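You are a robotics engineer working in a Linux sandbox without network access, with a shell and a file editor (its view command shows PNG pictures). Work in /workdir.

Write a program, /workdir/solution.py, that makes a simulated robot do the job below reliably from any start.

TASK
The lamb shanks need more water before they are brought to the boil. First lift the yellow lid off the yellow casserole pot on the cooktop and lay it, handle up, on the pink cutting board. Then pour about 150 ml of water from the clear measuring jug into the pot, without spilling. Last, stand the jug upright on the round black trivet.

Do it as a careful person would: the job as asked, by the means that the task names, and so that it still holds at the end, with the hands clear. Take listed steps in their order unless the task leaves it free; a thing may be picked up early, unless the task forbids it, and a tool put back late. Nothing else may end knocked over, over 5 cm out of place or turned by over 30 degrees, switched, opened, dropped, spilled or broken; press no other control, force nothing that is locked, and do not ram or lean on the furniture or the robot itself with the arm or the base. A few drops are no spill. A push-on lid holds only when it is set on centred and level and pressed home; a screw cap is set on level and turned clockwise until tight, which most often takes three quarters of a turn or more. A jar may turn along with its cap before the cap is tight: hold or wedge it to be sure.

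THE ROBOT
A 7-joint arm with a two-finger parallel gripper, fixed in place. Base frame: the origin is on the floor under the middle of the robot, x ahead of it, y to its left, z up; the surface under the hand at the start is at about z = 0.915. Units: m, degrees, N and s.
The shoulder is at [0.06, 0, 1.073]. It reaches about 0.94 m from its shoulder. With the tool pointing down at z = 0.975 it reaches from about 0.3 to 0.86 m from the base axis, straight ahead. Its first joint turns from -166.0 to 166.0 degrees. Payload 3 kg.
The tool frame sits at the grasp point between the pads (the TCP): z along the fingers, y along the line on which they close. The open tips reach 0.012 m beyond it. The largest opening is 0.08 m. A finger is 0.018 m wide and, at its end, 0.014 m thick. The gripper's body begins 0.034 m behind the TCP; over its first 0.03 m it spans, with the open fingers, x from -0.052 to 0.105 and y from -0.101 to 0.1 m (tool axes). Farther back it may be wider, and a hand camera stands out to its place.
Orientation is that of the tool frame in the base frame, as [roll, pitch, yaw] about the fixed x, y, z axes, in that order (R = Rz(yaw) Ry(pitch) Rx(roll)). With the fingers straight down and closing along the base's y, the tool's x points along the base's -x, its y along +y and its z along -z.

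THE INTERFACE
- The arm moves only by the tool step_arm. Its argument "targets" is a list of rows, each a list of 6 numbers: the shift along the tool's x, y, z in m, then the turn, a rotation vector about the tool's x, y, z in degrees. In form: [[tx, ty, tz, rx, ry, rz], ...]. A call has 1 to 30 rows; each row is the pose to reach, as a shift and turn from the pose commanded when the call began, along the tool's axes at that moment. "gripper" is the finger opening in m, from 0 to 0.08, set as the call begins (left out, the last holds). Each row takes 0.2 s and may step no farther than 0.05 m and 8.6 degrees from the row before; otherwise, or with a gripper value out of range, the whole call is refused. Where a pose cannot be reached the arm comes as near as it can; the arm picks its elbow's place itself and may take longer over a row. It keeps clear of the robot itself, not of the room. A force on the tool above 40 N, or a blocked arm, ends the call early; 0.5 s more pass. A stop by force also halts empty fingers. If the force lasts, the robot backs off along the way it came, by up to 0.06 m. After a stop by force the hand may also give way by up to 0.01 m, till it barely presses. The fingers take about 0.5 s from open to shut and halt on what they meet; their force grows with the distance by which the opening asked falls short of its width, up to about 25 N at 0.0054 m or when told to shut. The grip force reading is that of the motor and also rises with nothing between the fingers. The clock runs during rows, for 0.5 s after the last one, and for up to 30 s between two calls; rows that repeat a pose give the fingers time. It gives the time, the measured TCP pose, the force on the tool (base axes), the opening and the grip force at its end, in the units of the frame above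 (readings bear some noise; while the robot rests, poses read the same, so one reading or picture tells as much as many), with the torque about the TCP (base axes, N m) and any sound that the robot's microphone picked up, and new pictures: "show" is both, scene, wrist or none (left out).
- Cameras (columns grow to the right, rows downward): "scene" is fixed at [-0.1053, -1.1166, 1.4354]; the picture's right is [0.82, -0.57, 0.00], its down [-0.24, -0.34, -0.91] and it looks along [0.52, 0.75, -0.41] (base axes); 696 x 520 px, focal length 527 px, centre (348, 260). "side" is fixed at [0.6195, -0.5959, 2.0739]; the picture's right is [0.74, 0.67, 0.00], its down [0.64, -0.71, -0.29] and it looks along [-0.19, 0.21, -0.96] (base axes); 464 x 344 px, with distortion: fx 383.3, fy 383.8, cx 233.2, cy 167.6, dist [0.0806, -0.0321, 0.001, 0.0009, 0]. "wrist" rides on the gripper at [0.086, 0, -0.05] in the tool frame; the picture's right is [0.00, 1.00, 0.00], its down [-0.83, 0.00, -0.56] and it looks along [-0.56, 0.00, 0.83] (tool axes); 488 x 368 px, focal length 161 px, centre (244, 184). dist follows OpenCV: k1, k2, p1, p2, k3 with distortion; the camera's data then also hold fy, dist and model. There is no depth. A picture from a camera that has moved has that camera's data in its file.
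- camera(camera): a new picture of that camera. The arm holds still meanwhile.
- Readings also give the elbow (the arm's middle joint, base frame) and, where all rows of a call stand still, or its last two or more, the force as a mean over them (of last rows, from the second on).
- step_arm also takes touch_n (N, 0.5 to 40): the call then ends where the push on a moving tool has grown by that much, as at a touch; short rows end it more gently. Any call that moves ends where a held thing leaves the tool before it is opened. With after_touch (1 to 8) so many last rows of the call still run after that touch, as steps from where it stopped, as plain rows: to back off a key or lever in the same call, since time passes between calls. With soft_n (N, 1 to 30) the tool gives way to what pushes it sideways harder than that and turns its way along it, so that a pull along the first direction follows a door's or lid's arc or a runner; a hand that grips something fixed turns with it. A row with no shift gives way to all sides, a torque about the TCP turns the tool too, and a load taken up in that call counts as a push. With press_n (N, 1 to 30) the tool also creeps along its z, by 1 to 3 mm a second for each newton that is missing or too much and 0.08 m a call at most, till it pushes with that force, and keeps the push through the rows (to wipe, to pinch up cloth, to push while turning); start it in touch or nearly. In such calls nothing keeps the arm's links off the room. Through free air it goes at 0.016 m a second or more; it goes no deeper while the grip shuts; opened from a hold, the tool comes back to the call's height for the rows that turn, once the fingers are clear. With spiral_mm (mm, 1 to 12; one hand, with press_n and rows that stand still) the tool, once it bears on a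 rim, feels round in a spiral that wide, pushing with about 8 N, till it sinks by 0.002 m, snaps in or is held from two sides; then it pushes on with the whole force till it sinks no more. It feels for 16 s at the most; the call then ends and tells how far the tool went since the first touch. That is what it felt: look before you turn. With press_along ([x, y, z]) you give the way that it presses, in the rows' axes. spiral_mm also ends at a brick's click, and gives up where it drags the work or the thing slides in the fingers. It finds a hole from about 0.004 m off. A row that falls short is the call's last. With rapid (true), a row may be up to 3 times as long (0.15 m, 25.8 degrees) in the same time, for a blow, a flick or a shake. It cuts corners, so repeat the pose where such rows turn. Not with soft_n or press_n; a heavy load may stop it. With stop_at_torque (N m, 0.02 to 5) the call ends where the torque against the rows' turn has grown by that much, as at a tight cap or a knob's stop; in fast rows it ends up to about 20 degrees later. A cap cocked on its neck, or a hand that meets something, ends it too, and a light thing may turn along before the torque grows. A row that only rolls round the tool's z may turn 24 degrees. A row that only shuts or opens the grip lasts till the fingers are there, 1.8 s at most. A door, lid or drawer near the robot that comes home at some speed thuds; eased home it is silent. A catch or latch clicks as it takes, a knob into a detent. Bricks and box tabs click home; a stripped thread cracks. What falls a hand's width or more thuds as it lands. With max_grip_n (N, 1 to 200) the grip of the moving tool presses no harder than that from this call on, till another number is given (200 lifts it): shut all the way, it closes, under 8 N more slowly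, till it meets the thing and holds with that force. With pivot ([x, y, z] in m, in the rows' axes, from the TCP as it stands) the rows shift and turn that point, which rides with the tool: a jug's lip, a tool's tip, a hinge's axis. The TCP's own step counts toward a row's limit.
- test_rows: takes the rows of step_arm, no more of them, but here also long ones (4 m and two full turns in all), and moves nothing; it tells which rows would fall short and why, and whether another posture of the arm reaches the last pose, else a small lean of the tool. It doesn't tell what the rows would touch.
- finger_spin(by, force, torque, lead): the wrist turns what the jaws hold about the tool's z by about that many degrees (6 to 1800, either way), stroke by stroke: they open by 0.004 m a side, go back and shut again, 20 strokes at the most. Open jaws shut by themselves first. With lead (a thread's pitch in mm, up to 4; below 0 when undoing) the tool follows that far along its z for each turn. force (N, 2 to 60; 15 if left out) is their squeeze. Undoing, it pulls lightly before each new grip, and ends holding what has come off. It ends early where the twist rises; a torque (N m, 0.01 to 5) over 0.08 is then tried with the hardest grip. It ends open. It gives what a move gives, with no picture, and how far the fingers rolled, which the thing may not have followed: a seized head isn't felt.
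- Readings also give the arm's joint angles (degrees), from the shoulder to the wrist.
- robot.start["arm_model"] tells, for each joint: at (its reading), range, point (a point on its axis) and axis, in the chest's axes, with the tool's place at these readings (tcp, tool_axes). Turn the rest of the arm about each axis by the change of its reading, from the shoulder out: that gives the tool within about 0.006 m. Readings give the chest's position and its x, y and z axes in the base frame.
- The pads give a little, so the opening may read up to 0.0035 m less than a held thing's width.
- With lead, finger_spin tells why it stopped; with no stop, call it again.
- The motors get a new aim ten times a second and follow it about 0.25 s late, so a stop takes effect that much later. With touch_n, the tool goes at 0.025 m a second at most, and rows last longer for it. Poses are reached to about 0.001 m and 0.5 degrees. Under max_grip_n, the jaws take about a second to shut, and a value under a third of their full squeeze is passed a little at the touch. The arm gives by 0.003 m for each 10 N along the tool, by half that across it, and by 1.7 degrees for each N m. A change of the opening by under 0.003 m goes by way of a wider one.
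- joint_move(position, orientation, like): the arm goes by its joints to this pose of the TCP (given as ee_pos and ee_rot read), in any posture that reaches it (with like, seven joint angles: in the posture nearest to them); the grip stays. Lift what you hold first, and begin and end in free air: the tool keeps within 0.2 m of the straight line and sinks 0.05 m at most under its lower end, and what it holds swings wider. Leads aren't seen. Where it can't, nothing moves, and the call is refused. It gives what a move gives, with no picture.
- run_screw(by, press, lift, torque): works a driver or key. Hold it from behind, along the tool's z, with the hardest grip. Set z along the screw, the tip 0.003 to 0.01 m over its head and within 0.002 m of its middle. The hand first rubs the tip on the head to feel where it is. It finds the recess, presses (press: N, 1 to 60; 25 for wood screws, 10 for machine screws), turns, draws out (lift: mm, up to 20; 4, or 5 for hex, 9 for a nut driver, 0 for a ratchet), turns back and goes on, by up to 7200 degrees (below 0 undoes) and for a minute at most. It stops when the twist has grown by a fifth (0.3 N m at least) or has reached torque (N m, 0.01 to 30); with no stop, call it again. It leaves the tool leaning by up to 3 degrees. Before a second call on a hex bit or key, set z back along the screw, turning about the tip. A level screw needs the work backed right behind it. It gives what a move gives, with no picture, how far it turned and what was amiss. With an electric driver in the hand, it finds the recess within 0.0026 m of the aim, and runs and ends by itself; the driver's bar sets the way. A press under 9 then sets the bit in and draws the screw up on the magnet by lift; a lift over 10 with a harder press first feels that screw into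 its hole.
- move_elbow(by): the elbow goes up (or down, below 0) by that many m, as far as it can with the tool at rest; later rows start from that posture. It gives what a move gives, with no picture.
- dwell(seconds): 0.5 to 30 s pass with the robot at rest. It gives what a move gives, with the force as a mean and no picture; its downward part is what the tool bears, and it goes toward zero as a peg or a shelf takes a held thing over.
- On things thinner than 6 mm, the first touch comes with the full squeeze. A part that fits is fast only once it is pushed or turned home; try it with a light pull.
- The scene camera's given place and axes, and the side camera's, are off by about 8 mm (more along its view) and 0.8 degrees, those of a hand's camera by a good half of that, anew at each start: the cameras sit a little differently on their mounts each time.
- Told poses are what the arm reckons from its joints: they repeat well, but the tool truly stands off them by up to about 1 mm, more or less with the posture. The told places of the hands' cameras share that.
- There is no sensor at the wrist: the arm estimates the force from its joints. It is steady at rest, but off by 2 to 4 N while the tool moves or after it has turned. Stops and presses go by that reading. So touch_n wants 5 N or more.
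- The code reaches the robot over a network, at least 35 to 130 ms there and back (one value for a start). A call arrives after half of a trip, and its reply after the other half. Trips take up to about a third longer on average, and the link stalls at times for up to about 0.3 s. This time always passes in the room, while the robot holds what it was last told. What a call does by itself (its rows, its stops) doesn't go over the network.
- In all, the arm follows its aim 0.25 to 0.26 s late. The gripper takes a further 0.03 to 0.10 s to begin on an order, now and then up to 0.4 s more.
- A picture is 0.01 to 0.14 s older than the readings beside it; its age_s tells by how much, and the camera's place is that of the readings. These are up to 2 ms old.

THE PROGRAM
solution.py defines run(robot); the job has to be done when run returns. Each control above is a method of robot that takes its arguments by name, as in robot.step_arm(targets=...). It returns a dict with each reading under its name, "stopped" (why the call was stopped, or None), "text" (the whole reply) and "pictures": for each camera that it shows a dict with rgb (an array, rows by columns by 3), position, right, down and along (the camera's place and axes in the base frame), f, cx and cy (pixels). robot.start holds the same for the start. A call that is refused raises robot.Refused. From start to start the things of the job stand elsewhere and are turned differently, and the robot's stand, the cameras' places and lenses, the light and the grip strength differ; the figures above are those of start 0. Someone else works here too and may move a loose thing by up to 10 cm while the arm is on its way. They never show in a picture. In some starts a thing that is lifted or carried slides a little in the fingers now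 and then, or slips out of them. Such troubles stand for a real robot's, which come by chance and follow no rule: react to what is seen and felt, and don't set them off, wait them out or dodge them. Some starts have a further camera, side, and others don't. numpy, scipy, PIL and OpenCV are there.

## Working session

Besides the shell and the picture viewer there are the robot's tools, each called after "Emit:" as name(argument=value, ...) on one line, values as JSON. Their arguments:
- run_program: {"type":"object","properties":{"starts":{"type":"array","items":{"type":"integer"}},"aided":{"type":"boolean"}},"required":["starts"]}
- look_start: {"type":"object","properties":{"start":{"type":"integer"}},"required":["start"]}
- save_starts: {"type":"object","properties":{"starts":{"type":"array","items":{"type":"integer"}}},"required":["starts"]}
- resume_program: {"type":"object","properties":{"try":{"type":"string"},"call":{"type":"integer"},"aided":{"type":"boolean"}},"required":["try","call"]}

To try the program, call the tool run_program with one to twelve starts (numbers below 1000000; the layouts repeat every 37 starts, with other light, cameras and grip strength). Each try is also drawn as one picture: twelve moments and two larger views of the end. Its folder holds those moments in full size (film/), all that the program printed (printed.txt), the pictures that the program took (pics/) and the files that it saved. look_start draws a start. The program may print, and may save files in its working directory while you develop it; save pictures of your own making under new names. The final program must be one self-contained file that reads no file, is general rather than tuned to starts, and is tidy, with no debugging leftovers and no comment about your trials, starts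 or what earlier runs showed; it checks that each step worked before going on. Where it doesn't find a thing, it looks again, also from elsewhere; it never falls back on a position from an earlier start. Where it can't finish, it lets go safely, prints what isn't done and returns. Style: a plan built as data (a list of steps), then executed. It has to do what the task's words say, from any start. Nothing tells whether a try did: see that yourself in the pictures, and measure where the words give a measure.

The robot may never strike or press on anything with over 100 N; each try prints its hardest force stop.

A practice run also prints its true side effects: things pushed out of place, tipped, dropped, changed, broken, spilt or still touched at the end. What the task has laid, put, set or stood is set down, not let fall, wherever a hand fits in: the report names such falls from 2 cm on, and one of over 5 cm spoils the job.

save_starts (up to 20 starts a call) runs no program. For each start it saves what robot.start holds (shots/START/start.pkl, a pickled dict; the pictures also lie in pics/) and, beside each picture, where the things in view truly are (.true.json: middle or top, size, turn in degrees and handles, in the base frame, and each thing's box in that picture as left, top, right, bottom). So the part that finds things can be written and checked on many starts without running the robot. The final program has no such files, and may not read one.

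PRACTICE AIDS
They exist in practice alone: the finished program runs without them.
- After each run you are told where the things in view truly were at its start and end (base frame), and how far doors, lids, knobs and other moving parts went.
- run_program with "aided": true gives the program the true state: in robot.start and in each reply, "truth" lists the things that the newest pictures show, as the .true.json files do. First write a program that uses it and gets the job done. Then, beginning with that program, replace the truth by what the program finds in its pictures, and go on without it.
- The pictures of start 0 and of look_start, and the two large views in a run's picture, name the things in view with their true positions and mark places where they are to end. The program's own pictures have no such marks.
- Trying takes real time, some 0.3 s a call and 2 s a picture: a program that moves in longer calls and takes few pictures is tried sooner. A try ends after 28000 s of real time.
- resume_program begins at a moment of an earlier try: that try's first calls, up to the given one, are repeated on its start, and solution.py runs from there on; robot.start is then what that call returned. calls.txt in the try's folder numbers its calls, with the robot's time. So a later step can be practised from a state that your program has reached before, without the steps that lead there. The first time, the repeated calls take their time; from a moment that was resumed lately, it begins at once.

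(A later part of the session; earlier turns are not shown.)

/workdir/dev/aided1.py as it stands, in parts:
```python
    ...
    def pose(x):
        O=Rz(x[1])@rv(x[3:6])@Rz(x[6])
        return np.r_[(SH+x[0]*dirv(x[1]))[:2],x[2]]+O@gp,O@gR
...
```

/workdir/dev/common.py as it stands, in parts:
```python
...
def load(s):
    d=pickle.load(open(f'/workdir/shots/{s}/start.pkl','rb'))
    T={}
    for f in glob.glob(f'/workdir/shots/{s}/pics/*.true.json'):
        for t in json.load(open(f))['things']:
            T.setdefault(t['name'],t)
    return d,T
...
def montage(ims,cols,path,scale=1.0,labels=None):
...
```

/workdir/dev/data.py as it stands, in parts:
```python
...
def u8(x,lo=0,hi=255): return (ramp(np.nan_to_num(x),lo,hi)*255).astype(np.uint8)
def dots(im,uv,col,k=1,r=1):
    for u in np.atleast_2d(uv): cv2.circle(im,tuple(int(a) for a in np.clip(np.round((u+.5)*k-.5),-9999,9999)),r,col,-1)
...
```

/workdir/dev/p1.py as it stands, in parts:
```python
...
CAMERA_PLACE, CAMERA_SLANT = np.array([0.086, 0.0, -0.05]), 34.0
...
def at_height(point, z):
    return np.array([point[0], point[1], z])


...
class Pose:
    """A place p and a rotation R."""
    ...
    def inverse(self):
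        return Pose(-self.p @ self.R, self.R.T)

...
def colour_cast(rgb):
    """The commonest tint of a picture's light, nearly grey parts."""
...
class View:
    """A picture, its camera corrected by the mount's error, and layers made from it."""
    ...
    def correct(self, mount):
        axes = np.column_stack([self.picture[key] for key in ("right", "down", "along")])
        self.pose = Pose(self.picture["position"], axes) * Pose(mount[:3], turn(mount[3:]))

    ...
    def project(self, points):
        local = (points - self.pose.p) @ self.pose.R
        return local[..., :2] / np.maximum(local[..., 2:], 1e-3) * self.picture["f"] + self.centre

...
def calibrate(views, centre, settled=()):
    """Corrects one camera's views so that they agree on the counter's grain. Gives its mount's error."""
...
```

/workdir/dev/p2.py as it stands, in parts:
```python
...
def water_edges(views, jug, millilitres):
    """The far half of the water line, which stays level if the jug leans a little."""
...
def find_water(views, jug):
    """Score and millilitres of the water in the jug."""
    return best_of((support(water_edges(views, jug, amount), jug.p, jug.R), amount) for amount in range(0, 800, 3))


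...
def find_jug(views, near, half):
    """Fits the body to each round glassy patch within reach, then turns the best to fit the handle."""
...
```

Emit:
run_program(starts=[1000,1001,1002,1003,1004,1005,1006,1007,1008,1009,1010,1011])

```text
start 1000: the program ran to its end; ended at 232 s after 123 calls; force stops 0; side effects: none; picture: runs/040_start1000/film.png
truly, at the start (base frame, m): casserole lid middle [0.728, -0.159, 1.06], turned -119.0 degrees; pink cutting board middle [0.615, -0.509, 0.922], turned -108.0 degrees; measuring jug middle [0.38, -0.464, 0.987], turned -94.0 degrees; casserole pot middle [0.721, -0.116, 0.97], turned -105.0 degrees; trivet top [0.332, -0.836, 0.933], turned -177.0 degrees
truly, at the end (base frame, m): casserole lid middle [0.613, -0.51, 0.966], turned 113.0 degrees; pink cutting board middle [0.615, -0.509, 0.922], turned -108.0 degrees; measuring jug middle [0.314, -0.804, 1.005], turned 141.0 degrees; casserole pot middle [0.721, -0.116, 0.97], turned -105.0 degrees; trivet top [0.332, -0.836, 0.933], turned -177.0 degrees
truly, parts that move: front right burner knob turns from 0 (shut) to 190 (open) degrees: 0 at the start, 0 to 0 on the way, 0 at the end; back right burner knob turns from 0 (shut) to 190 (open) degrees: 0 at the start, 0 to 0 on the way, 0 at the end; top kitchen unit drawer slides from 0 (shut) to 635 (open) mm: 0 at the start, 0 to 0 on the way, 0 at the end
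Poured about 141 ml.
Done.

start 1001: the program ran to its end; ended at 222 s after 122 calls; force stops 0; side effects: none; picture: runs/040_start1001/film.png
truly, at the start (base frame, m): casserole lid middle [0.778, 0.341, 1.06], turned -119.0 degrees; pink cutting board middle [0.891, -0.011, 0.922], turned 9.0 degrees; measuring jug middle [0.37, 0.095, 0.987], turned -90.0 degrees; casserole pot middle [0.771, 0.383, 0.97], turned -105.0 degrees; trivet top [0.369, -0.133, 0.933], turned -5.0 degrees; trivet middle [0.369, -0.133, 0.924], turned -5.0 degrees
truly, at the end (base frame, m): casserole lid middle [0.882, -0.015, 0.966], turned 130.0 degrees; pink cutting board middle [0.891, -0.011, 0.922], turned 9.0 degrees; measuring jug middle [0.382, -0.131, 1.005], turned 22.0 degrees; casserole pot middle [0.771, 0.383, 0.97], turned -105.0 degrees; trivet top [0.369, -0.133, 0.933], turned -5.0 degrees; trivet middle [0.369, -0.133, 0.924], turned -5.0 degrees; mushroom gills middle [0.638, -0.297, 0.958], turned -70.0 degrees; mushroom gills middle [0.655, -0.288, 0.958], turned -70.0 degrees; mushroom gills middle [0.634, -0.31, 0.958], turned -70.0 degrees; mushroom gills middle [0.674, -0.284, 0.958], turned -70.0 degrees; mushroom stem middle [0.665, -0.315, 0.969], turned -70.0 degrees; mushroom gills middle [0.64, -0.331, 0.958], turned -70.0 degrees; mushroom gills middle [0.685, -0.291, 0.958], turned -70.0 degrees; portobello mushroom middle [0.665, -0.315, 0.951], turned -70.0 degrees; mushroom gills middle [0.65, -0.344, 0.958], turned -70.0 degrees; mushroom gills middle [0.694, -0.311, 0.958], turned -70.0 degrees
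truly, parts that move: front right burner knob turns from 0 (shut) to 190 (open) degrees: 0 at the start, 0 to 0 on the way, 0 at the end; back right burner knob turns from 0 (shut) to 190 (open) degrees: 0 at the start, 0 to 0 on the way, 0 at the end; top kitchen unit drawer slides from 0 (shut) to 635 (open) mm: 0 at the start, 0 to 0 on the way, 0 at the end; second kitchen unit drawer slides from 0 (shut) to 635 (open) mm: 0 at the start, 0 to 0 on the way, 0 at the end
Poured about 162 ml.
Done.

start 1002: the program ran to its end; ended at 175 s after 100 calls; force stops 0; side effects: none; picture: runs/040_start1002/film.png
truly, at the start (base frame, m): casserole lid middle [0.45, 0.58, 1.06], turned -74.0 degrees; pink cutting board middle [0.781, 0.386, 0.922], turned -153.0 degrees; measuring jug middle [0.436, 0.171, 0.987], turned 165.0 degrees; casserole pot middle [0.415, 0.604, 0.97], turned -60.0 degrees; trivet top [0.544, -0.075, 0.933], turned -14.0 degrees
truly, at the end (base frame, m): casserole lid middle [0.771, 0.381, 0.966], turned -92.0 degrees; pink cutting board middle [0.781, 0.386, 0.922], turned -153.0 degrees; measuring jug middle [0.554, -0.064, 1.005], turned 62.0 degrees; casserole pot middle [0.415, 0.604, 0.97], turned -60.0 degrees; trivet top [0.544, -0.075, 0.933], turned -14.0 degrees; trivet middle [0.544, -0.075, 0.924], turned -14.0 degrees; mushroom gills middle [0.803, 0.03, 0.958], turned -25.0 degrees; mushroom gills middle [0.809, 0.018, 0.958], turned -25.0 degrees; mushroom gills middle [0.808, 0.048, 0.958], turned -25.0 degrees; mushroom gills middle [0.828, 0.007, 0.958], turned -25.0 degrees; mushroom gills middle [0.819, 0.064, 0.958], turned -25.0 degrees; mushroom stem middle [0.834, 0.036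, 0.969], turned -25.0 degrees; mushroom gills middle [0.844, 0.005, 0.958], turned -25.0 degrees; mushroom gills middle [0.832, 0.067, 0.958], turned -25.0 degrees; portobello mushroom middle [0.834, 0.036, 0.951], turned -25.0 degrees
truly, parts that move: front right burner knob turns from 0 (shut) to 190 (open) degrees: 0 at the start, 0 to 0 on the way, 0 at the end; back right burner knob turns from 0 (shut) to 190 (open) degrees: 0 at the start, 0 to 0 on the way, 0 at the end; oven dial turns from 0 (shut) to 240 (open) degrees: 0 at the start, 0 to 0 on the way, 0 at the end; top kitchen unit drawer slides from 0 (shut) to 635 (open) mm: 0 at the start, 0 to 0 on the way, 0 at the end
Poured about 153 ml.
Done.

start 1003: the program ran to its end; ended at 172 s after 101 calls; force stops 0; side effects: none; picture: runs/040_start1003/film.png
truly, at the start (base frame, m): casserole lid middle [0.728, -0.159, 1.06], turned -119.0 degrees; pink cutting board middle [0.696, -0.45, 0.922], turned 76.0 degrees; measuring jug middle [0.349, -0.412, 0.987], turned 160.0 degrees; casserole pot middle [0.721, -0.116, 0.97], turned -105.0 degrees; trivet top [0.305, -0.647, 0.933], turned 143.0 degrees; onion wedge middle [0.662, -0.065, 0.97], turned 72.0 degrees
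truly, at the end (base frame, m): casserole lid middle [0.695, -0.449, 0.966], turned 176.0 degrees; pink cutting board middle [0.696, -0.45, 0.922], turned 76.0 degrees; measuring jug middle [0.317, -0.642, 1.005], turned 22.0 degrees; casserole pot middle [0.721, -0.116, 0.97], turned -105.0 degrees; trivet top [0.305, -0.647, 0.933], turned 143.0 degrees; trivet middle [0.305, -0.647, 0.924], turned 143.0 degrees
truly, parts that move: front right burner knob turns from 0 (shut) to 190 (open) degrees: 0 at the start, 0 to 0 on the way, 0 at the end; back right burner knob turns from 0 (shut) to 190 (open) degrees: 0 at the start, 0 to 0 on the way, 0 at the end; top kitchen unit drawer slides from 0 (shut) to 635 (open) mm: 0 at the start, 0 to 0 on the way, 0 at the end; oven dial turns from 0 (shut) to 240 (open) degrees: 0 at the start, 0 to 0 on the way, 0 at the end
Poured about 153 ml.
Done.

start 1004: the program ran to its end; ended at 186 s after 101 calls; force stops 0; side effects: none; picture: runs/040_start1004/film.png
truly, at the start (base frame, m): casserole lid middle [0.678, -0.159, 1.06], turned -119.0 degrees; pink cutting board middle [0.71, -0.552, 0.922], turned -93.0 degrees; measuring jug middle [0.264, -0.352, 0.987], turned -17.0 degrees; casserole pot middle [0.671, -0.116, 0.97], turned -105.0 degrees; trivet top [0.266, -0.658, 0.933], turned -13.0 degrees; front right burner knob middle [0.274, -0.18, 0.848], turned to 0.0 degrees (shut 0.0, open 190.0); onion wedge middle [0.599, -0.116, 0.969], turned 44.0 degrees; back right burner knob middle [0.274, -0.08, 0.848], turned to 0.0 degrees (shut 0.0, open 190.0)
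truly, at the end (base frame, m): casserole lid middle [0.71, -0.551, 0.966], turned -52.0 degrees; pink cutting board middle [0.71, -0.552, 0.922], turned -93.0 degrees; measuring jug middle [0.281, -0.654, 1.005], turned 22.0 degrees; casserole pot middle [0.671, -0.116, 0.97], turned -105.0 degrees; trivet top [0.266, -0.658, 0.933], turned -13.0 degrees; trivet middle [0.266, -0.658, 0.924], turned -13.0 degrees
truly, parts that move: front right burner knob turns from 0 (shut) to 190 (open) degrees: 0 at the start, 0 to 0 on the way, 0 at the end; back right burner knob turns from 0 (shut) to 190 (open) degrees: 0 at the start, 0 to 0 on the way, 0 at the end; top kitchen unit drawer slides from 0 (shut) to 635 (open) mm: 0 at the start, 0 to 0 on the way, 0 at the end; oven dial turns from 0 (shut) to 240 (open) degrees: 0 at the start, 0 to 0 on the way, 0 at the end
Poured about 150 ml.
Done.

start 1005: the program ran to its end; ended at 247 s after 133 calls; force stops 0; side effects: none; picture: runs/040_start1005/film.png
truly, at the start (base frame, m): casserole lid middle [0.678, -0.159, 1.06], turned -119.0 degrees; pink cutting board middle [0.714, -0.519, 0.922], turned -32.0 degrees; measuring jug middle [0.359, -0.427, 0.987], turned -63.0 degrees; casserole pot middle [0.671, -0.117, 0.97], turned -105.0 degrees; trivet top [0.292, -0.721, 0.933], turned 57.0 degrees
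truly, at the end (base frame, m): casserole lid middle [0.712, -0.514, 0.966], turned -72.0 degrees; pink cutting board middle [0.714, -0.519, 0.922], turned -32.0 degrees; measuring jug middle [0.297, -0.705, 1.005], turned 72.0 degrees; casserole pot middle [0.671, -0.117, 0.97], turned -105.0 degrees; trivet top [0.292, -0.721, 0.933], turned 57.0 degrees; trivet middle [0.292, -0.721, 0.924], turned 57.0 degrees
truly, parts that move: front right burner knob turns from 0 (shut) to 190 (open) degrees: 0 at the start, 0 to 0 on the way, 0 at the end; back right burner knob turns from 0 (shut) to 190 (open) degrees: 0 at the start, 0 to 0 on the way, 0 at the end; top kitchen unit drawer slides from 0 (shut) to 635 (open) mm: 0 at the start, 0 to 0 on the way, 0 at the end; second kitchen unit drawer slides from 0 (shut) to 635 (open) mm: 0 at the start, 0 to 0 on the way, 0 at the end; oven dial turns from 0 (shut) to 240 (open) degrees: 0 at the start, 0 to 0 on the way, 0 at the end
Poured about 150 ml.
Done.

start 1006: the program ran to its end; ended at 221 s after 122 calls; force stops 0; side effects: none; picture: runs/040_start1006/film.png
truly, at the start (base frame, m): casserole lid middle [0.45, 0.579, 1.06], turned -74.0 degrees; pink cutting board middle [0.782, 0.443, 0.922], turned 140.0 degrees; measuring jug middle [0.576, 0.128, 0.987], turned 45.0 degrees; casserole pot middle [0.415, 0.604, 0.97], turned -60.0 degrees; trivet top [0.637, -0.152, 0.933], turned 20.0 degrees; onion wedge middle [0.364, 0.554, 0.969], turned 89.0 degrees; onion wedge middle [0.338, 0.599, 0.97], turned 117.0 degrees
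truly, at the end (base frame, m): casserole lid middle [0.758, 0.411, 0.966], turned -148.0 degrees; pink cutting board middle [0.782, 0.443, 0.922], turned 140.0 degrees; measuring jug middle [0.649, -0.14, 1.005], turned 52.0 degrees; casserole pot middle [0.415, 0.604, 0.97], turned -60.0 degrees; trivet top [0.637, -0.152, 0.933], turned 20.0 degrees; trivet middle [0.637, -0.152, 0.924], turned 20.0 degrees; mushroom gills middle [0.803, 0.029, 0.958], turned -25.0 degrees; mushroom gills middle [0.809, 0.017, 0.958], turned -25.0 degrees; mushroom gills middle [0.808, 0.048, 0.958], turned -25.0 degrees; mushroom gills middle [0.828, 0.007, 0.958], turned -25.0 degrees; mushroom stem middle [0.834, 0.035, 0.969], turned -25.0 degrees; mushroom gills middle [0.819, 0.063, 0.958], turned -25.0 degrees; mushroom gills middle [0.844, 0.004, 0.958], turned -25.0 degrees; portobello mushroom middle [0.834, 0.035, 0.951], turned -25.0 degrees
truly, parts that move: front right burner knob turns from 0 (shut) to 190 (open) degrees: 0 at the start, 0 to 0 on the way, 0 at the end; top kitchen unit drawer slides from 0 (shut) to 635 (open) mm: 0 at the start, 0 to 0 on the way, 0 at the end; back right burner knob turns from 0 (shut) to 190 (open) degrees: 0 at the start, 0 to 0 on the way, 0 at the end; oven dial turns from 0 (shut) to 240 (open) degrees: 0 at the start, 0 to 0 on the way, 0 at the end
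Could not pick up the jug: stopped in row 5: the held thing left the tool; the commanded pose is now the measured one
Poured about 150 ml.
Done.

start 1007: the program ran to its end; ended at 191 s after 108 calls; force stops 0; side effects: none; picture: runs/040_start1007/film.png
truly, at the start (base frame, m): casserole lid middle [0.678, -0.109, 1.06], turned -119.0 degrees; pink cutting board middle [0.691, -0.461, 0.922], turned -41.0 degrees; measuring jug middle [0.265, -0.301, 0.987], turned 30.0 degrees; casserole pot middle [0.671, -0.066, 0.97], turned -105.0 degrees; trivet top [0.268, -0.658, 0.933], turned -9.0 degrees
truly, at the end (base frame, m): casserole lid middle [0.691, -0.461, 0.966], turned -91.0 degrees; pink cutting board middle [0.691, -0.461, 0.922], turned -41.0 degrees; measuring jug middle [0.283, -0.654, 1.005], turned 22.0 degrees; casserole pot middle [0.671, -0.066, 0.97], turned -105.0 degrees; trivet top [0.268, -0.658, 0.933], turned -10.0 degrees; trivet middle [0.268, -0.658, 0.924], turned -10.0 degrees
truly, parts that move: front right burner knob turns from 0 (shut) to 190 (open) degrees: 0 at the start, 0 to 0 on the way, 0 at the end; back right burner knob turns from 0 (shut) to 190 (open) degrees: 0 at the start, 0 to 0 on the way, 0 at the end; top kitchen unit drawer slides from 0 (shut) to 635 (open) mm: 0 at the start, 0 to 0 on the way, 0 at the end; oven dial turns from 0 (shut) to 240 (open) degrees: 0 at the start, 0 to 0 on the way, 0 at the end
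Poured about 156 ml.
Done.

start 1008: the program ran to its end; ended at 184 s after 100 calls; force stops 0; side effects: none; picture: runs/040_start1008/film.png
truly, at the start (base frame, m): casserole lid middle [0.678, -0.209, 1.06], turned -119.0 degrees; pink cutting board middle [0.662, -0.536, 0.922], turned -32.0 degrees; measuring jug middle [0.307, -0.439, 0.987], turned 55.0 degrees; casserole pot middle [0.671, -0.166, 0.97], turned -105.0 degrees; trivet top [0.315, -0.703, 0.933], turned -48.0 degrees; trivet middle [0.315, -0.703, 0.924], turned -48.0 degrees
truly, at the end (base frame, m): casserole lid middle [0.663, -0.534, 0.966], turned -72.0 degrees; pink cutting board middle [0.662, -0.536, 0.922], turned -32.0 degrees; measuring jug middle [0.322, -0.691, 1.005], turned 72.0 degrees; casserole pot middle [0.671, -0.166, 0.97], turned -105.0 degrees; trivet top [0.315, -0.703, 0.933], turned -48.0 degrees; trivet middle [0.315, -0.703, 0.924], turned -48.0 degrees; front right burner knob middle [0.274, -0.23, 0.848], turned to 0.0 degrees (shut 0.0, open 190.0)
truly, parts that move: front right burner knob turns from 0 (shut) to 190 (open) degrees: 0 at the start, 0 to 0 on the way, 0 at the end; back right burner knob turns from 0 (shut) to 190 (open) degrees: 0 at the start, 0 to 0 on the way, 0 at the end; top kitchen unit drawer slides from 0 (shut) to 635 (open) mm: 0 at the start, 0 to 0 on the way, 0 at the end
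Poured about 150 ml.
Done.

start 1009: the program ran to its end; ended at 188 s after 103 calls; force stops 0; side effects: none; picture: runs/040_start1009/film.png
truly, at the start (base frame, m): casserole lid middle [0.678, -0.159, 1.06], turned -119.0 degrees; pink cutting board middle [0.631, -0.575, 0.922], turned -39.0 degrees; measuring jug middle [0.339, -0.342, 0.987], turned -33.0 degrees; casserole pot middle [0.671, -0.116, 0.97], turned -105.0 degrees; trivet top [0.3, -0.726, 0.933], turned 135.0 degrees; onion wedge middle [0.612, -0.065, 0.97], turned 72.0 degrees; onion wedge middle [0.599, -0.116, 0.969], turned 44.0 degrees; lamb shank middle [0.626, -0.142, 0.952], turned -101.0 degrees; lamb shank middle [0.689, -0.039, 0.956], turned 162.0 degrees
truly, at the end (base frame, m): casserole lid middle [0.622, -0.565, 0.966], turned -98.0 degrees; pink cutting board middle [0.631, -0.575, 0.922], turned -39.0 degrees; measuring jug middle [0.303, -0.71, 1.005], turned 82.0 degrees; casserole pot middle [0.671, -0.116, 0.97], turned -105.0 degrees; trivet top [0.3, -0.726, 0.933], turned 135.0 degrees
truly, parts that move: front right burner knob turns from 0 (shut) to 190 (open) degrees: 0 at the start, 0 to 0 on the way, 0 at the end; top kitchen unit drawer slides from 0 (shut) to 635 (open) mm: 0 at the start, 0 to 0 on the way, 0 at the end; back right burner knob turns from 0 (shut) to 190 (open) degrees: 0 at the start, 0 to 0 on the way, 0 at the end; second kitchen unit drawer slides from 0 (shut) to 635 (open) mm: 0 at the start, 0 to 0 on the way, 0 at the end; oven dial turns from 0 (shut) to 240 (open) degrees: 0 at the start, 0 to 0 on the way, 0 at the end
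Poured about 159 ml.
Done.

start 1010: the program ran to its end; ended at 192 s after 104 calls; force stops 0; side effects: none; picture: runs/040_start1010/film.png
truly, at the start (base frame, m): casserole lid middle [0.678, -0.109, 1.06], turned -119.0 degrees; pink cutting board middle [0.634, -0.4, 0.922], turned -172.0 degrees; measuring jug middle [0.344, -0.43, 0.987], turned 60.0 degrees; casserole pot middle [0.671, -0.067, 0.97], turned -105.0 degrees; trivet top [0.297, -0.68, 0.933], turned -113.0 degrees; onion wedge middle [0.612, -0.015, 0.97], turned 72.0 degrees; onion wedge middle [0.599, -0.066, 0.969], turned 44.0 degrees; onion wedge middle [0.665, -0.02, 0.981], turned -148.0 degrees; lamb shank middle [0.626, -0.092, 0.952], turned -101.0 degrees; lamb shank middle [0.689, 0.01, 0.956], turned 162.0 degrees
truly, at the end (base frame, m): casserole lid middle [0.634, -0.402, 0.966], turned 147.0 degrees; pink cutting board middle [0.634, -0.4, 0.922], turned -172.0 degrees; measuring jug middle [0.306, -0.67, 1.005], turned 52.0 degrees; casserole pot middle [0.671, -0.067, 0.97], turned -105.0 degrees; trivet top [0.297, -0.68, 0.933], turned -113.0 degrees; trivet middle [0.297, -0.68, 0.924], turned -113.0 degrees
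truly, parts that move: back right burner knob turns from 0 (shut) to 190 (open) degrees: 0 at the start, 0 to 0 on the way, 0 at the end; front right burner knob turns from 0 (shut) to 190 (open) degrees: 0 at the start, 0 to 0 on the way, 0 at the end; top kitchen unit drawer slides from 0 (shut) to 635 (open) mm: 0 at the start, 0 to 0 on the way, 0 at the end; oven dial turns from 0 (shut) to 240 (open) degrees: 0 at the start, 0 to 0 on the way, 0 at the end
Poured about 162 ml.
Done.

start 1011: the program ran to its end; ended at 173 s after 98 calls; force stops 0; side effects: none; picture: runs/040_start1011/film.png
truly, at the start (base frame, m): casserole lid middle [0.678, -0.159, 1.06], turned -119.0 degrees; pink cutting board middle [0.652, -0.457, 0.922], turned 48.0 degrees; measuring jug middle [0.298, -0.348, 0.987], turned 178.0 degrees; casserole pot middle [0.671, -0.117, 0.97], turned -105.0 degrees; trivet top [0.348, -0.708, 0.933], turned -172.0 degrees; trivet middle [0.348, -0.708, 0.924], turned -172.0 degrees
truly, at the end (base frame, m): casserole lid middle [0.652, -0.455, 0.966], turned 159.0 degrees; pink cutting board middle [0.652, -0.457, 0.922], turned 48.0 degrees; measuring jug middle [0.351, -0.694, 1.005], turned 82.0 degrees; casserole pot middle [0.671, -0.117, 0.97], turned -105.0 degrees; trivet top [0.348, -0.708, 0.933], turned -172.0 degrees
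truly, parts that move: front right burner knob turns from 0 (shut) to 190 (open) degrees: 0 at the start, 0 to 0 on the way, 0 at the end; back right burner knob turns from 0 (shut) to 190 (open) degrees: 0 at the start, 0 to 0 on the way, 0 at the end; top kitchen unit drawer slides from 0 (shut) to 635 (open) mm: 0 at the start, 0 to 0 on the way, 0 at the end; oven dial turns from 0 (shut) to 240 (open) degrees: 0 at the start, 0 to 0 on the way, 0 at the end
Poured about 162 ml.
Done.
```

View /workdir/runs/040_start1006/film.png

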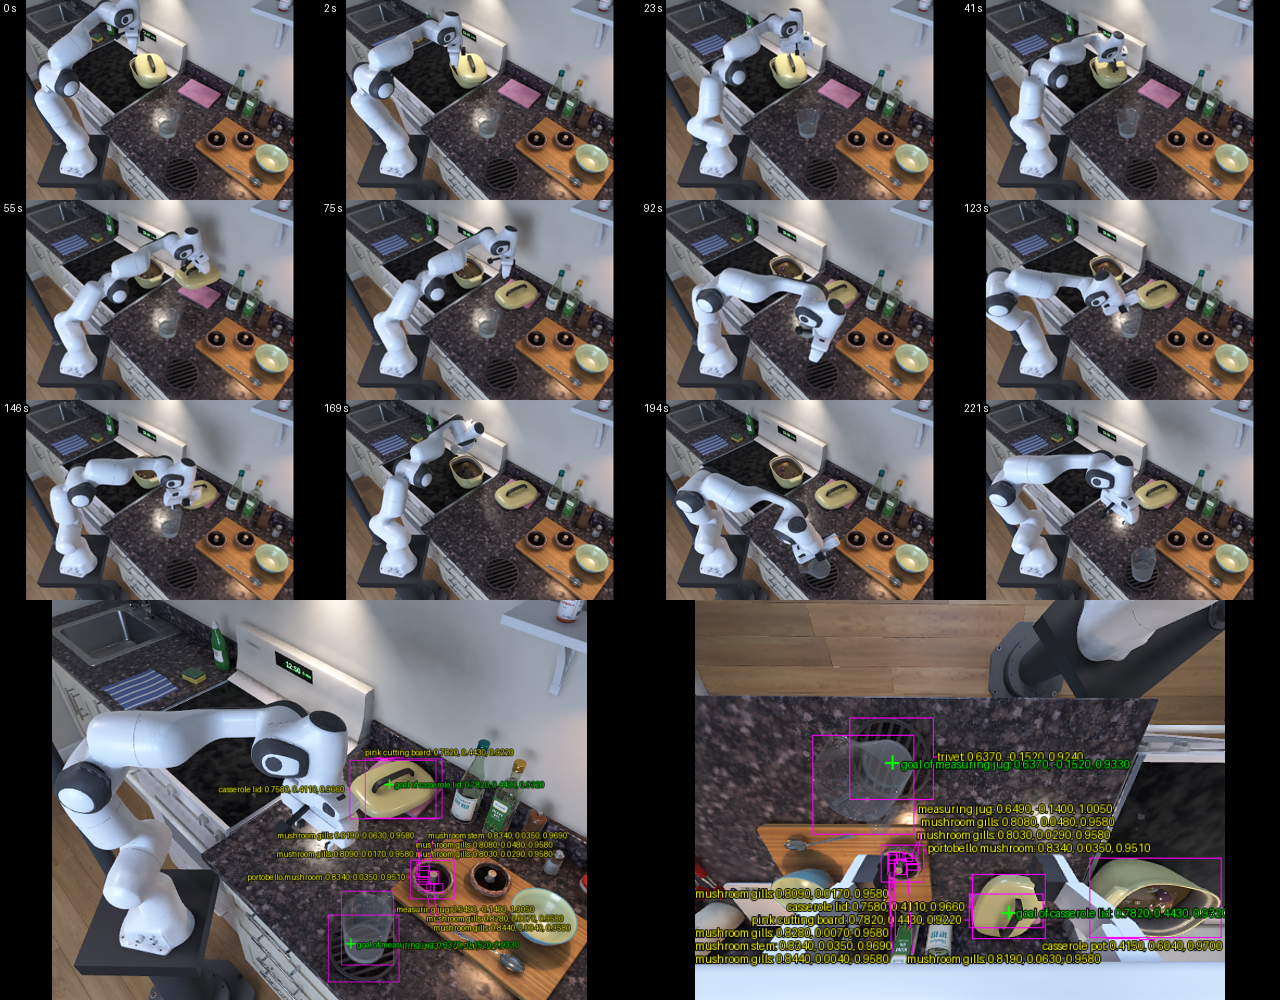

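```bash
cd /workdir; ls runs/040_start1006/film; cut -c1-150 runs/040_start1005/calls.txt | sed -n '1,40p'
```

```text
00_0s.png
01_2s.png
02_23s.png
03_41s.png
04_55s.png
05_75s.png
06_92s.png
07_123s.png
08_146s.png
09_169s.png
10_194s.png
11_221s.png
1 0.1 s camera
2 0.1 s camera
3 1.8 s step_arm
4 1.8 s camera
5 2.0 s camera
6 2.1 s camera
7 5.0 s step_arm
8 5.0 s camera
9 7.6 s step_arm
10 7.7 s camera
11 9.9 s step_arm
12 10.0 s camera
13 13.2 s step_arm
14 13.3 s camera
15 15.5 s step_arm
16 15.6 s camera
17 18.6 s step_arm
18 18.7 s camera
19 25.1 s step_arm
20 25.2 s camera
21 28.2 s step_arm
22 28.3 s camera
23 30.9 s step_arm
24 32.9 s joint_move
25 37.1 s step_arm
26 38.5 s step_arm
27 38.5 s camera
28 41.6 s step_arm
29 43.0 s step_arm
30 44.1 s step_arm
31 45.9 s step_arm
32 46.0 s camera
33 47.6 s step_arm
34 49.4 s step_arm
35 49.5 s camera
36 52.9 s step_arm
37 57.1 s step_arm
38 57.2 s camera
39 57.4 s camera
40 64.2 s step_arm
```

Emit:
run_program(starts=[1012,1013,1014,1015,1016,1017,1018,1019,1020,1021,1022,1023])

```text
start 1012: the program ran to its end; ended at 229 s after 125 calls; force stops 0; side effects: none; picture: runs/041_start1012/film.png
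truly, at the start (base frame, m): casserole lid middle [0.678, -0.109, 1.06], turned -119.0 degrees; pink cutting board middle [0.72, -0.411, 0.922], turned -125.0 degrees; measuring jug middle [0.284, -0.454, 0.987], turned -74.0 degrees; casserole pot middle [0.671, -0.066, 0.97], turned -105.0 degrees; trivet top [0.32, -0.68, 0.933], turned 73.0 degrees
truly, at the end (base frame, m): casserole lid middle [0.721, -0.411, 0.966], turned 165.0 degrees; pink cutting board middle [0.72, -0.411, 0.922], turned -125.0 degrees; measuring jug middle [0.329, -0.67, 1.005], turned 51.0 degrees; casserole pot middle [0.671, -0.066, 0.97], turned -105.0 degrees; trivet top [0.32, -0.68, 0.933], turned 73.0 degrees; trivet middle [0.32, -0.68, 0.924], turned 73.0 degrees
truly, parts that move: front right burner knob turns from 0 (shut) to 190 (open) degrees: 0 at the start, 0 to 0 on the way, 0 at the end; back right burner knob turns from 0 (shut) to 190 (open) degrees: 0 at the start, 0 to 0 on the way, 0 at the end; top kitchen unit drawer slides from 0 (shut) to 635 (open) mm: 0 at the start, 0 to 0 on the way, 0 at the end; oven dial turns from 0 (shut) to 240 (open) degrees: 0 at the start, 0 to 0 on the way, 0 at the end
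Poured about 153 ml.
Done.

start 1013: the program ran to its end; ended at 183 s after 101 calls; force stops 0; side effects: none; picture: runs/041_start1013/film.png
truly, at the start (base frame, m): casserole lid middle [0.209, 0.728, 1.06], turned -29.0 degrees; pink cutting board middle [0.539, 0.722, 0.922], turned -115.0 degrees; measuring jug middle [0.373, 0.461, 0.987], turned -174.0 degrees; casserole pot middle [0.166, 0.721, 0.97], turned -15.0 degrees; trivet top [0.744, 0.388, 0.933], turned 81.0 degrees; onion wedge middle [0.166, 0.649, 0.969], turned 134.0 degrees; onion wedge middle [0.115, 0.662, 0.97], turned 162.0 degrees; lamb shank middle [0.192, 0.676, 0.952], turned -11.0 degrees
truly, at the end (base frame, m): casserole lid middle [0.537, 0.718, 0.966], turned -156.0 degrees; pink cutting board middle [0.539, 0.722, 0.922], turned -115.0 degrees; measuring jug middle [0.729, 0.385, 1.005], turned -159.0 degrees; casserole pot middle [0.166, 0.721, 0.97], turned -15.0 degrees; trivet top [0.744, 0.388, 0.933], turned 81.0 degrees
truly, parts that move: back right burner knob turns from 0 (shut) to 190 (open) degrees: 0 at the start, 0 to 0 on the way, 0 at the end; front right burner knob turns from 0 (shut) to 190 (open) degrees: 0 at the start, 0 to 0 on the way, 0 at the end; top kitchen unit drawer slides from 0 (shut) to 635 (open) mm: 0 at the start, 0 to 0 on the way, 0 at the end; oven dial turns from 0 (shut) to 240 (open) degrees: 0 at the start, 0 to 0 on the way, 0 at the end
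Poured about 162 ml.
Done.

start 1014: the program ran to its end; ended at 194 s after 108 calls; force stops 0; side effects: none; picture: runs/041_start1014/film.png
truly, at the start (base frame, m): casserole lid middle [0.728, -0.109, 1.06], turned -119.0 degrees; pink cutting board middle [0.679, -0.438, 0.922], turned 79.0 degrees; measuring jug middle [0.274, -0.357, 0.987], turned 79.0 degrees; casserole pot middle [0.721, -0.066, 0.97], turned -105.0 degrees; trivet top [0.4, -0.651, 0.933], turned 179.0 degrees; onion wedge middle [0.649, -0.066, 0.969], turned 44.0 degrees
truly, at the end (base frame, m): casserole lid middle [0.678, -0.439, 0.966], turned 149.0 degrees; pink cutting board middle [0.679, -0.438, 0.922], turned 79.0 degrees; measuring jug middle [0.408, -0.638, 1.005], turned 62.0 degrees; casserole pot middle [0.721, -0.066, 0.97], turned -105.0 degrees; trivet top [0.4, -0.651, 0.933], turned 179.0 degrees; trivet middle [0.4, -0.651, 0.924], turned 179.0 degrees
truly, parts that move: front right burner knob turns from 0 (shut) to 190 (open) degrees: 0 at the start, 0 to 0 on the way, 0 at the end; back right burner knob turns from 0 (shut) to 190 (open) degrees: 0 at the start, 0 to 0 on the way, 0 at the end; top kitchen unit drawer slides from 0 (shut) to 635 (open) mm: 0 at the start, 0 to 0 on the way, 0 at the end; oven dial turns from 0 (shut) to 240 (open) degrees: 0 at the start, 0 to 0 on the way, 0 at the end
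Poured about 147 ml.
Done.

start 1015: the program ran to its end; ended at 295 s after 150 calls; force stops 0; side effects: none; picture: runs/041_start1015/film.png
truly, at the start (base frame, m): casserole lid middle [0.678, -0.159, 1.06], turned -119.0 degrees; pink cutting board middle [0.769, -0.554, 0.922], turned 170.0 degrees; measuring jug middle [0.363, -0.33, 0.987], turned -112.0 degrees; casserole pot middle [0.671, -0.116, 0.97], turned -105.0 degrees; trivet top [0.318, -0.794, 0.933], turned 154.0 degrees; onion wedge middle [0.599, -0.116, 0.969], turned 44.0 degrees; onion wedge middle [0.665, -0.07, 0.981], turned -148.0 degrees; lamb shank middle [0.626, -0.142, 0.952], turned -101.0 degrees
truly, at the end (base frame, m): casserole lid middle [0.74, -0.566, 0.966], turned -51.0 degrees; pink cutting board middle [0.769, -0.554, 0.922], turned 170.0 degrees; measuring jug middle [0.309, -0.783, 1.005], turned 142.0 degrees; casserole pot middle [0.671, -0.116, 0.97], turned -105.0 degrees; trivet top [0.318, -0.794, 0.933], turned 154.0 degrees
truly, parts that move: back right burner knob turns from 0 (shut) to 190 (open) degrees: 0 at the start, 0 to 0 on the way, 0 at the end; front right burner knob turns from 0 (shut) to 190 (open) degrees: 0 at the start, 0 to 0 on the way, 0 at the end; top kitchen unit drawer slides from 0 (shut) to 635 (open) mm: 0 at the start, 0 to 0 on the way, 0 at the end; oven dial turns from 0 (shut) to 240 (open) degrees: 0 at the start, 0 to 0 on the way, 0 at the end
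Could not make sure of the jug and the amount: too little water has left the jug
Poured about 132 ml.
Done.

start 1016: the program ran to its end; ended at 223 s after 124 calls; force stops 0; side effects: none; picture: runs/041_start1016/film.png
truly, at the start (base frame, m): casserole lid middle [0.678, -0.109, 1.06], turned -119.0 degrees; pink cutting board middle [0.552, -0.469, 0.922], turned -97.0 degrees; measuring jug middle [0.237, -0.321, 0.987], turned -102.0 degrees; casserole pot middle [0.671, -0.067, 0.97], turned -105.0 degrees; trivet top [0.261, -0.559, 0.933], turned 170.0 degrees
truly, at the end (base frame, m): casserole lid middle [0.55, -0.471, 0.966], turned 152.0 degrees; pink cutting board middle [0.552, -0.469, 0.922], turned -97.0 degrees; measuring jug middle [0.274, -0.555, 1.005], turned 22.0 degrees; casserole pot middle [0.671, -0.067, 0.97], turned -105.0 degrees; trivet top [0.261, -0.559, 0.933], turned 170.0 degrees; trivet middle [0.261, -0.559, 0.924], turned 170.0 degrees
truly, parts that move: front right burner knob turns from 0 (shut) to 190 (open) degrees: 0 at the start, 0 to 0 on the way, 0 at the end; back right burner knob turns from 0 (shut) to 190 (open) degrees: 0 at the start, 0 to 0 on the way, 0 at the end; top kitchen unit drawer slides from 0 (shut) to 635 (open) mm: 0 at the start, 0 to 0 on the way, 0 at the end
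Poured about 144 ml.
Done.

start 1017: the program ran to its end; ended at 183 s after 100 calls; force stops 0; side effects: none; picture: runs/041_start1017/film.png
truly, at the start (base frame, m): casserole lid middle [0.678, -0.209, 1.06], turned -119.0 degrees; pink cutting board middle [0.774, -0.529, 0.922], turned -13.0 degrees; measuring jug middle [0.397, -0.397, 0.987], turned 44.0 degrees; casserole pot middle [0.671, -0.167, 0.97], turned -105.0 degrees; trivet top [0.263, -0.664, 0.933], turned -150.0 degrees
truly, at the end (base frame, m): casserole lid middle [0.743, -0.552, 0.966], turned -64.0 degrees; pink cutting board middle [0.774, -0.529, 0.922], turned -13.0 degrees; measuring jug middle [0.275, -0.659, 1.005], turned 22.0 degrees; casserole pot middle [0.671, -0.167, 0.97], turned -105.0 degrees; trivet top [0.263, -0.664, 0.933], turned -150.0 degrees; trivet middle [0.263, -0.664, 0.924], turned -150.0 degrees
truly, parts that move: front right burner knob turns from 0 (shut) to 190 (open) degrees: 0 at the start, 0 to 0 on the way, 0 at the end; back right burner knob turns from 0 (shut) to 190 (open) degrees: 0 at the start, 0 to 0 on the way, 0 at the end; top kitchen unit drawer slides from 0 (shut) to 635 (open) mm: 0 at the start, 0 to 0 on the way, 0 at the end; second kitchen unit drawer slides from 0 (shut) to 635 (open) mm: 0 at the start, 0 to 0 on the way, 0 at the end; oven dial turns from 0 (shut) to 240 (open) degrees: 0 at the start, 0 to 0 on the way, 0 at the end
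Poured about 156 ml.
Done.

start 1018: the program ran to its end; ended at 179 s after 102 calls; force stops 0; side effects: none; picture: runs/041_start1018/film.png
truly, at the start (base frame, m): casserole lid middle [0.678, -0.159, 1.06], turned -119.0 degrees; pink cutting board middle [0.658, -0.464, 0.922], turned -99.0 degrees; measuring jug middle [0.251, -0.403, 0.987], turned 173.0 degrees; casserole pot middle [0.671, -0.117, 0.97], turned -105.0 degrees; trivet top [0.268, -0.604, 0.933], turned 10.0 degrees; onion wedge middle [0.665, -0.07, 0.981], turned -148.0 degrees; oven dial middle [0.274, 0.13, 0.848], turned to 0.0 degrees (shut 0.0, open 240.0); lamb shank middle [0.626, -0.142, 0.952], turned -101.0 degrees; lamb shank middle [0.689, -0.04, 0.956], turned 162.0 degrees
truly, at the end (base frame, m): casserole lid middle [0.657, -0.465, 0.966], turned 162.0 degrees; pink cutting board middle [0.658, -0.464, 0.922], turned -99.0 degrees; measuring jug middle [0.283, -0.6, 1.005], turned 21.0 degrees; casserole pot middle [0.671, -0.117, 0.97], turned -105.0 degrees; trivet top [0.268, -0.604, 0.933], turned 10.0 degrees; trivet middle [0.268, -0.604, 0.924], turned 10.0 degrees
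truly, parts that move: oven dial turns from 0 (shut) to 240 (open) degrees: 0 at the start, 0 to 0 on the way, 0 at the end; back right burner knob turns from 0 (shut) to 190 (open) degrees: 0 at the start, 0 to 0 on the way, 0 at the end; front right burner knob turns from 0 (shut) to 190 (open) degrees: 0 at the start, 0 to 0 on the way, 0 at the end; top kitchen unit drawer slides from 0 (shut) to 635 (open) mm: 0 at the start, 0 to 0 on the way, 0 at the end
Poured about 159 ml.
Done.

start 1019: the program ran to its end; ended at 171 s after 98 calls; force stops 0; side effects: none; picture: runs/041_start1019/film.png
truly, at the start (base frame, m): casserole lid middle [0.45, 0.65, 1.06], turned -74.0 degrees; pink cutting board middle [0.637, 0.351, 0.922], turned 170.0 degrees; measuring jug middle [0.423, 0.204, 0.987], turned 142.0 degrees; casserole pot middle [0.415, 0.675, 0.97], turned -60.0 degrees; trivet top [0.653, -0.059, 0.933], turned -166.0 degrees; onion wedge middle [0.364, 0.625, 0.969], turned 89.0 degrees
truly, at the end (base frame, m): casserole lid middle [0.637, 0.354, 0.966], turned -111.0 degrees; pink cutting board middle [0.637, 0.351, 0.922], turned 170.0 degrees; measuring jug middle [0.664, -0.05, 1.005], turned 51.0 degrees; casserole pot middle [0.415, 0.675, 0.97], turned -60.0 degrees; trivet top [0.653, -0.059, 0.933], turned -166.0 degrees; trivet middle [0.653, -0.059, 0.924], turned -166.0 degrees; mushroom gills middle [0.803, 0.1, 0.958], turned -25.0 degrees; mushroom gills middle [0.809, 0.088, 0.958], turned -25.0 degrees; mushroom gills middle [0.808, 0.118, 0.958], turned -25.0 degrees; mushroom gills middle [0.828, 0.078, 0.958], turned -25.0 degrees; mushroom stem middle [0.834, 0.106, 0.969], turned -25.0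 degrees; mushroom gills middle [0.819, 0.134, 0.958], turned -25.0 degrees; mushroom gills middle [0.844, 0.075, 0.958], turned -25.0 degrees; portobello mushroom middle [0.834, 0.106, 0.951], turned -25.0 degrees
truly, parts that move: front right burner knob turns from 0 (shut) to 190 (open) degrees: 0 at the start, 0 to 0 on the way, 0 at the end; back right burner knob turns from 0 (shut) to 190 (open) degrees: 0 at the start, 0 to 0 on the way, 0 at the end; oven dial turns from 0 (shut) to 240 (open) degrees: 0 at the start, 0 to 0 on the way, 0 at the end
Poured about 153 ml.
Done.

start 1020: the program ran to its end; ended at 185 s after 98 calls; force stops 0; side effects: none; picture: runs/041_start1020/film.png
truly, at the start (base frame, m): casserole lid middle [0.678, -0.159, 1.06], turned -119.0 degrees; pink cutting board middle [0.716, -0.516, 0.922], turned -73.0 degrees; measuring jug middle [0.479, -0.492, 0.987], turned 68.0 degrees; casserole pot middle [0.671, -0.117, 0.97], turned -105.0 degrees; trivet top [0.281, -0.796, 0.933], turned 160.0 degrees; onion wedge middle [0.599, -0.116, 0.969], turned 44.0 degrees; lamb shank middle [0.626, -0.142, 0.952], turned -101.0 degrees
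truly, at the end (base frame, m): casserole lid middle [0.754, -0.505, 0.966], turned 176.0 degrees; pink cutting board middle [0.716, -0.516, 0.922], turned -73.0 degrees; measuring jug middle [0.274, -0.784, 1.005], turned 132.0 degrees; casserole pot middle [0.671, -0.117, 0.97], turned -105.0 degrees; trivet top [0.281, -0.796, 0.933], turned 160.0 degrees
truly, parts that move: front right burner knob turns from 0 (shut) to 190 (open) degrees: 0 at the start, 0 to 0 on the way, 0 at the end; back right burner knob turns from 0 (shut) to 190 (open) degrees: 0 at the start, 0 to 0 on the way, 0 at the end; oven dial turns from 0 (shut) to 240 (open) degrees: 0 at the start, 0 to 0 on the way, 0 at the end; top kitchen unit drawer slides from 0 (shut) to 635 (open) mm: 0 at the start, 0 to 0 on the way, 0 at the end
Poured about 150 ml.
Done.

start 1021: the program ran to its end; ended at 184 s after 102 calls; force stops 0; side effects: none; picture: runs/041_start1021/film.png
truly, at the start (base frame, m): casserole lid middle [0.678, -0.159, 1.06], turned -119.0 degrees; pink cutting board middle [0.735, -0.5, 0.922], turned -101.0 degrees; measuring jug middle [0.402, -0.515, 0.987], turned -176.0 degrees; casserole pot middle [0.671, -0.117, 0.97], turned -105.0 degrees; trivet top [0.278, -0.695, 0.933], turned 82.0 degrees; onion wedge middle [0.612, -0.065, 0.97], turned 72.0 degrees; onion wedge middle [0.599, -0.116, 0.969], turned 44.0 degrees; lamb shank middle [0.626, -0.142, 0.952], turned -101.0 degrees; lamb shank middle [0.689, -0.04, 0.956], turned 162.0 degrees
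truly, at the end (base frame, m): casserole lid middle [0.735, -0.498, 0.966], turned -51.0 degrees; pink cutting board middle [0.735, -0.5, 0.922], turned -101.0 degrees; measuring jug middle [0.286, -0.685, 1.005], turned 52.0 degrees; casserole pot middle [0.671, -0.117, 0.97], turned -105.0 degrees; trivet top [0.278, -0.695, 0.933], turned 82.0 degrees; trivet middle [0.278, -0.695, 0.924], turned 82.0 degrees
truly, parts that move: back right burner knob turns from 0 (shut) to 190 (open) degrees: 0 at the start, 0 to 0 on the way, 0 at the end; front right burner knob turns from 0 (shut) to 190 (open) degrees: 0 at the start, 0 to 0 on the way, 0 at the end; top kitchen unit drawer slides from 0 (shut) to 635 (open) mm: 0 at the start, 0 to 0 on the way, 0 at the end; oven dial turns from 0 (shut) to 240 (open) degrees: 0 at the start, 0 to 0 on the way, 0 at the end
Poured about 147 ml.
Done.

start 1022: the program ran to its end; ended at 180 s after 99 calls; force stops 0; side effects: none; picture: runs/041_start1022/film.png
truly, at the start (base frame, m): casserole lid middle [0.678, -0.109, 1.06], turned -119.0 degrees; pink cutting board middle [0.624, -0.448, 0.922], turned 80.0 degrees; measuring jug middle [0.39, -0.417, 0.987], turned -133.0 degrees; casserole pot middle [0.671, -0.066, 0.97], turned -105.0 degrees; trivet top [0.279, -0.658, 0.933], turned 34.0 degrees
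truly, at the end (base frame, m): casserole lid middle [0.625, -0.448, 0.966], turned -141.0 degrees; pink cutting board middle [0.624, -0.448, 0.922], turned 80.0 degrees; measuring jug middle [0.29, -0.657, 1.005], turned 20.0 degrees; casserole pot middle [0.671, -0.066, 0.97], turned -105.0 degrees; trivet top [0.279, -0.658, 0.933], turned 34.0 degrees; trivet middle [0.279, -0.658, 0.924], turned 34.0 degrees
truly, parts that move: front right burner knob turns from 0 (shut) to 190 (open) degrees: 0 at the start, 0 to 0 on the way, 0 at the end; top kitchen unit drawer slides from 0 (shut) to 635 (open) mm: 0 at the start, 0 to 0 on the way, 0 at the end; back right burner knob turns from 0 (shut) to 190 (open) degrees: 0 at the start, 0 to 0 on the way, 0 at the end
Poured about 144 ml.
Done.

start 1023: the program ran to its end; ended at 195 s after 105 calls; force stops 0; side effects: none; picture: runs/041_start1023/film.png
truly, at the start (base frame, m): casserole lid middle [0.678, -0.159, 1.06], turned -119.0 degrees; pink cutting board middle [0.641, -0.56, 0.922], turned -20.0 degrees; measuring jug middle [0.372, -0.42, 0.987], turned 46.0 degrees; casserole pot middle [0.671, -0.116, 0.97], turned -105.0 degrees; trivet top [0.324, -0.753, 0.933], turned 131.0 degrees
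truly, at the end (base frame, m): casserole lid middle [0.63, -0.535, 0.966], turned -160.0 degrees; pink cutting board middle [0.641, -0.56, 0.922], turned -20.0 degrees; measuring jug middle [0.336, -0.759, 1.005], turned 142.0 degrees; casserole pot middle [0.671, -0.116, 0.97], turned -105.0 degrees; trivet top [0.324, -0.753, 0.933], turned 131.0 degrees
truly, parts that move: front right burner knob turns from 0 (shut) to 190 (open) degrees: 0 at the start, 0 to 0 on the way, 0 at the end; back right burner knob turns from 0 (shut) to 190 (open) degrees: 0 at the start, 0 to 0 on the way, 0 at the end; top kitchen unit drawer slides from 0 (shut) to 635 (open) mm: 0 at the start, 0 to 0 on the way, 0 at the end
Poured about 138 ml.
Done.
```

```bash
cd /workdir/dev; cat ../runs/041_start1015/pics/008_wrist.json; cat >> data.py <<'E'
import json
def loadpics(r):
    def pic(f):
        p=json.load(open(f[:-3]+'json')); p['rgb']=cv2.imread(f)[...,::-1]; return p
    F=sorted(glob.glob(f'/workdir/runs/{r}/pics/*_wrist.png'))[1:]; cast=colour_cast(pic(F[0])['rgb']); V=[]
    a=np.radians(34); cam=Pose(CAMERA_PLACE,np.column_stack([[0,1,0],[-np.cos(a),0,-np.sin(a)],[-np.sin(a),0,np.cos(a)]]))
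    for f in F[1:]:
        p=pic(f); tool=Pose(p['position'],np.column_stack([p[k] for k in ('right','down','along')]))*cam.inverse()
        v=View(p,np.zeros(6),cast,tool,.08); v.i=int(os.path.basename(f)[:3]); V.append(v)
    m=calibrate(V[:6],np.mean([v.pose.p for v in V[:6]],0))
    for v in V: v.correct(m)
    return V
E
cat > t35.py <<'E'
from data import *
V=loadpics('041_start1015'); print([v.i for v in V])
ims=[]
T=[V[k:k+3] for k in range(len(V)-2) if V[k+1].i==V[k].i+2 and V[k+2].i==V[k].i+4 and V[k].i>55]
for t in T:
    near=np.array([.318,-.794,.933]) if t[0].i>105 else at_height(np.mean([v.pose.p for v in t],0),.915)
    s,j=find_jug(t,near,.26)
    if s<.4: continue
    print([v.i for v in t],round(s,2),j.p,find_water(t,j),[(round(float(a),2),b) for a,b in (find_water([v],j) for v in t)])
    for v in t:
        u=v.project(j([0,0,.05])).astype(int); im=cv2.getRectSubPix(np.ascontiguousarray(v.picture['rgb']),(100,100),(float(u[0])-.5,float(u[1])-.5)); im=cv2.resize(u8(im,20,160),None,fx=4,fy=4,interpolation=cv2.INTER_CUBIC)
        e=water_edges([v],j,150 if t[0].i>105 else 300)[0]; dots(im,v.project(j(e.points[::6]))-u+50,(255,0,0),4); ims.append(im)
montage(ims[-9:],3,'/tmp/a.png')
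E
python3 t35.py
```

```text
{"position": [0.4916, -0.2517, 1.3201], "right": [0.8673, 0.4978, 0.0021], "down": [0.4803, -0.8378, 0.2594], "along": [0.131, -0.224, -0.9657], "f": 161.3, "cx": 244.0, "cy": 184.0, "age_s": 0.064}[8, 11, 13, 16, 18, 21, 24, 26, 33, 39, 48, 58, 60, 63, 65, 68, 70, 73, 75, 82, 88, 92, 102, 103, 106, 110, 120, 123, 125, 129, 131, 133, 137, 142, 146, 155, 156, 159, 163, 173, 175, 177]
[129, 131, 133] 0.64 [ 0.316 -0.793  0.933] (np.float32(0.41940394), 165) [(0.31, 147), (0.48, 744), (0.4, 198)]
[173, 175, 177] 0.66 [ 0.32  -0.792  0.933] (np.float32(0.43633145), 153) [(0.32, 135), (0.48, 729), (0.39, 165)]
```

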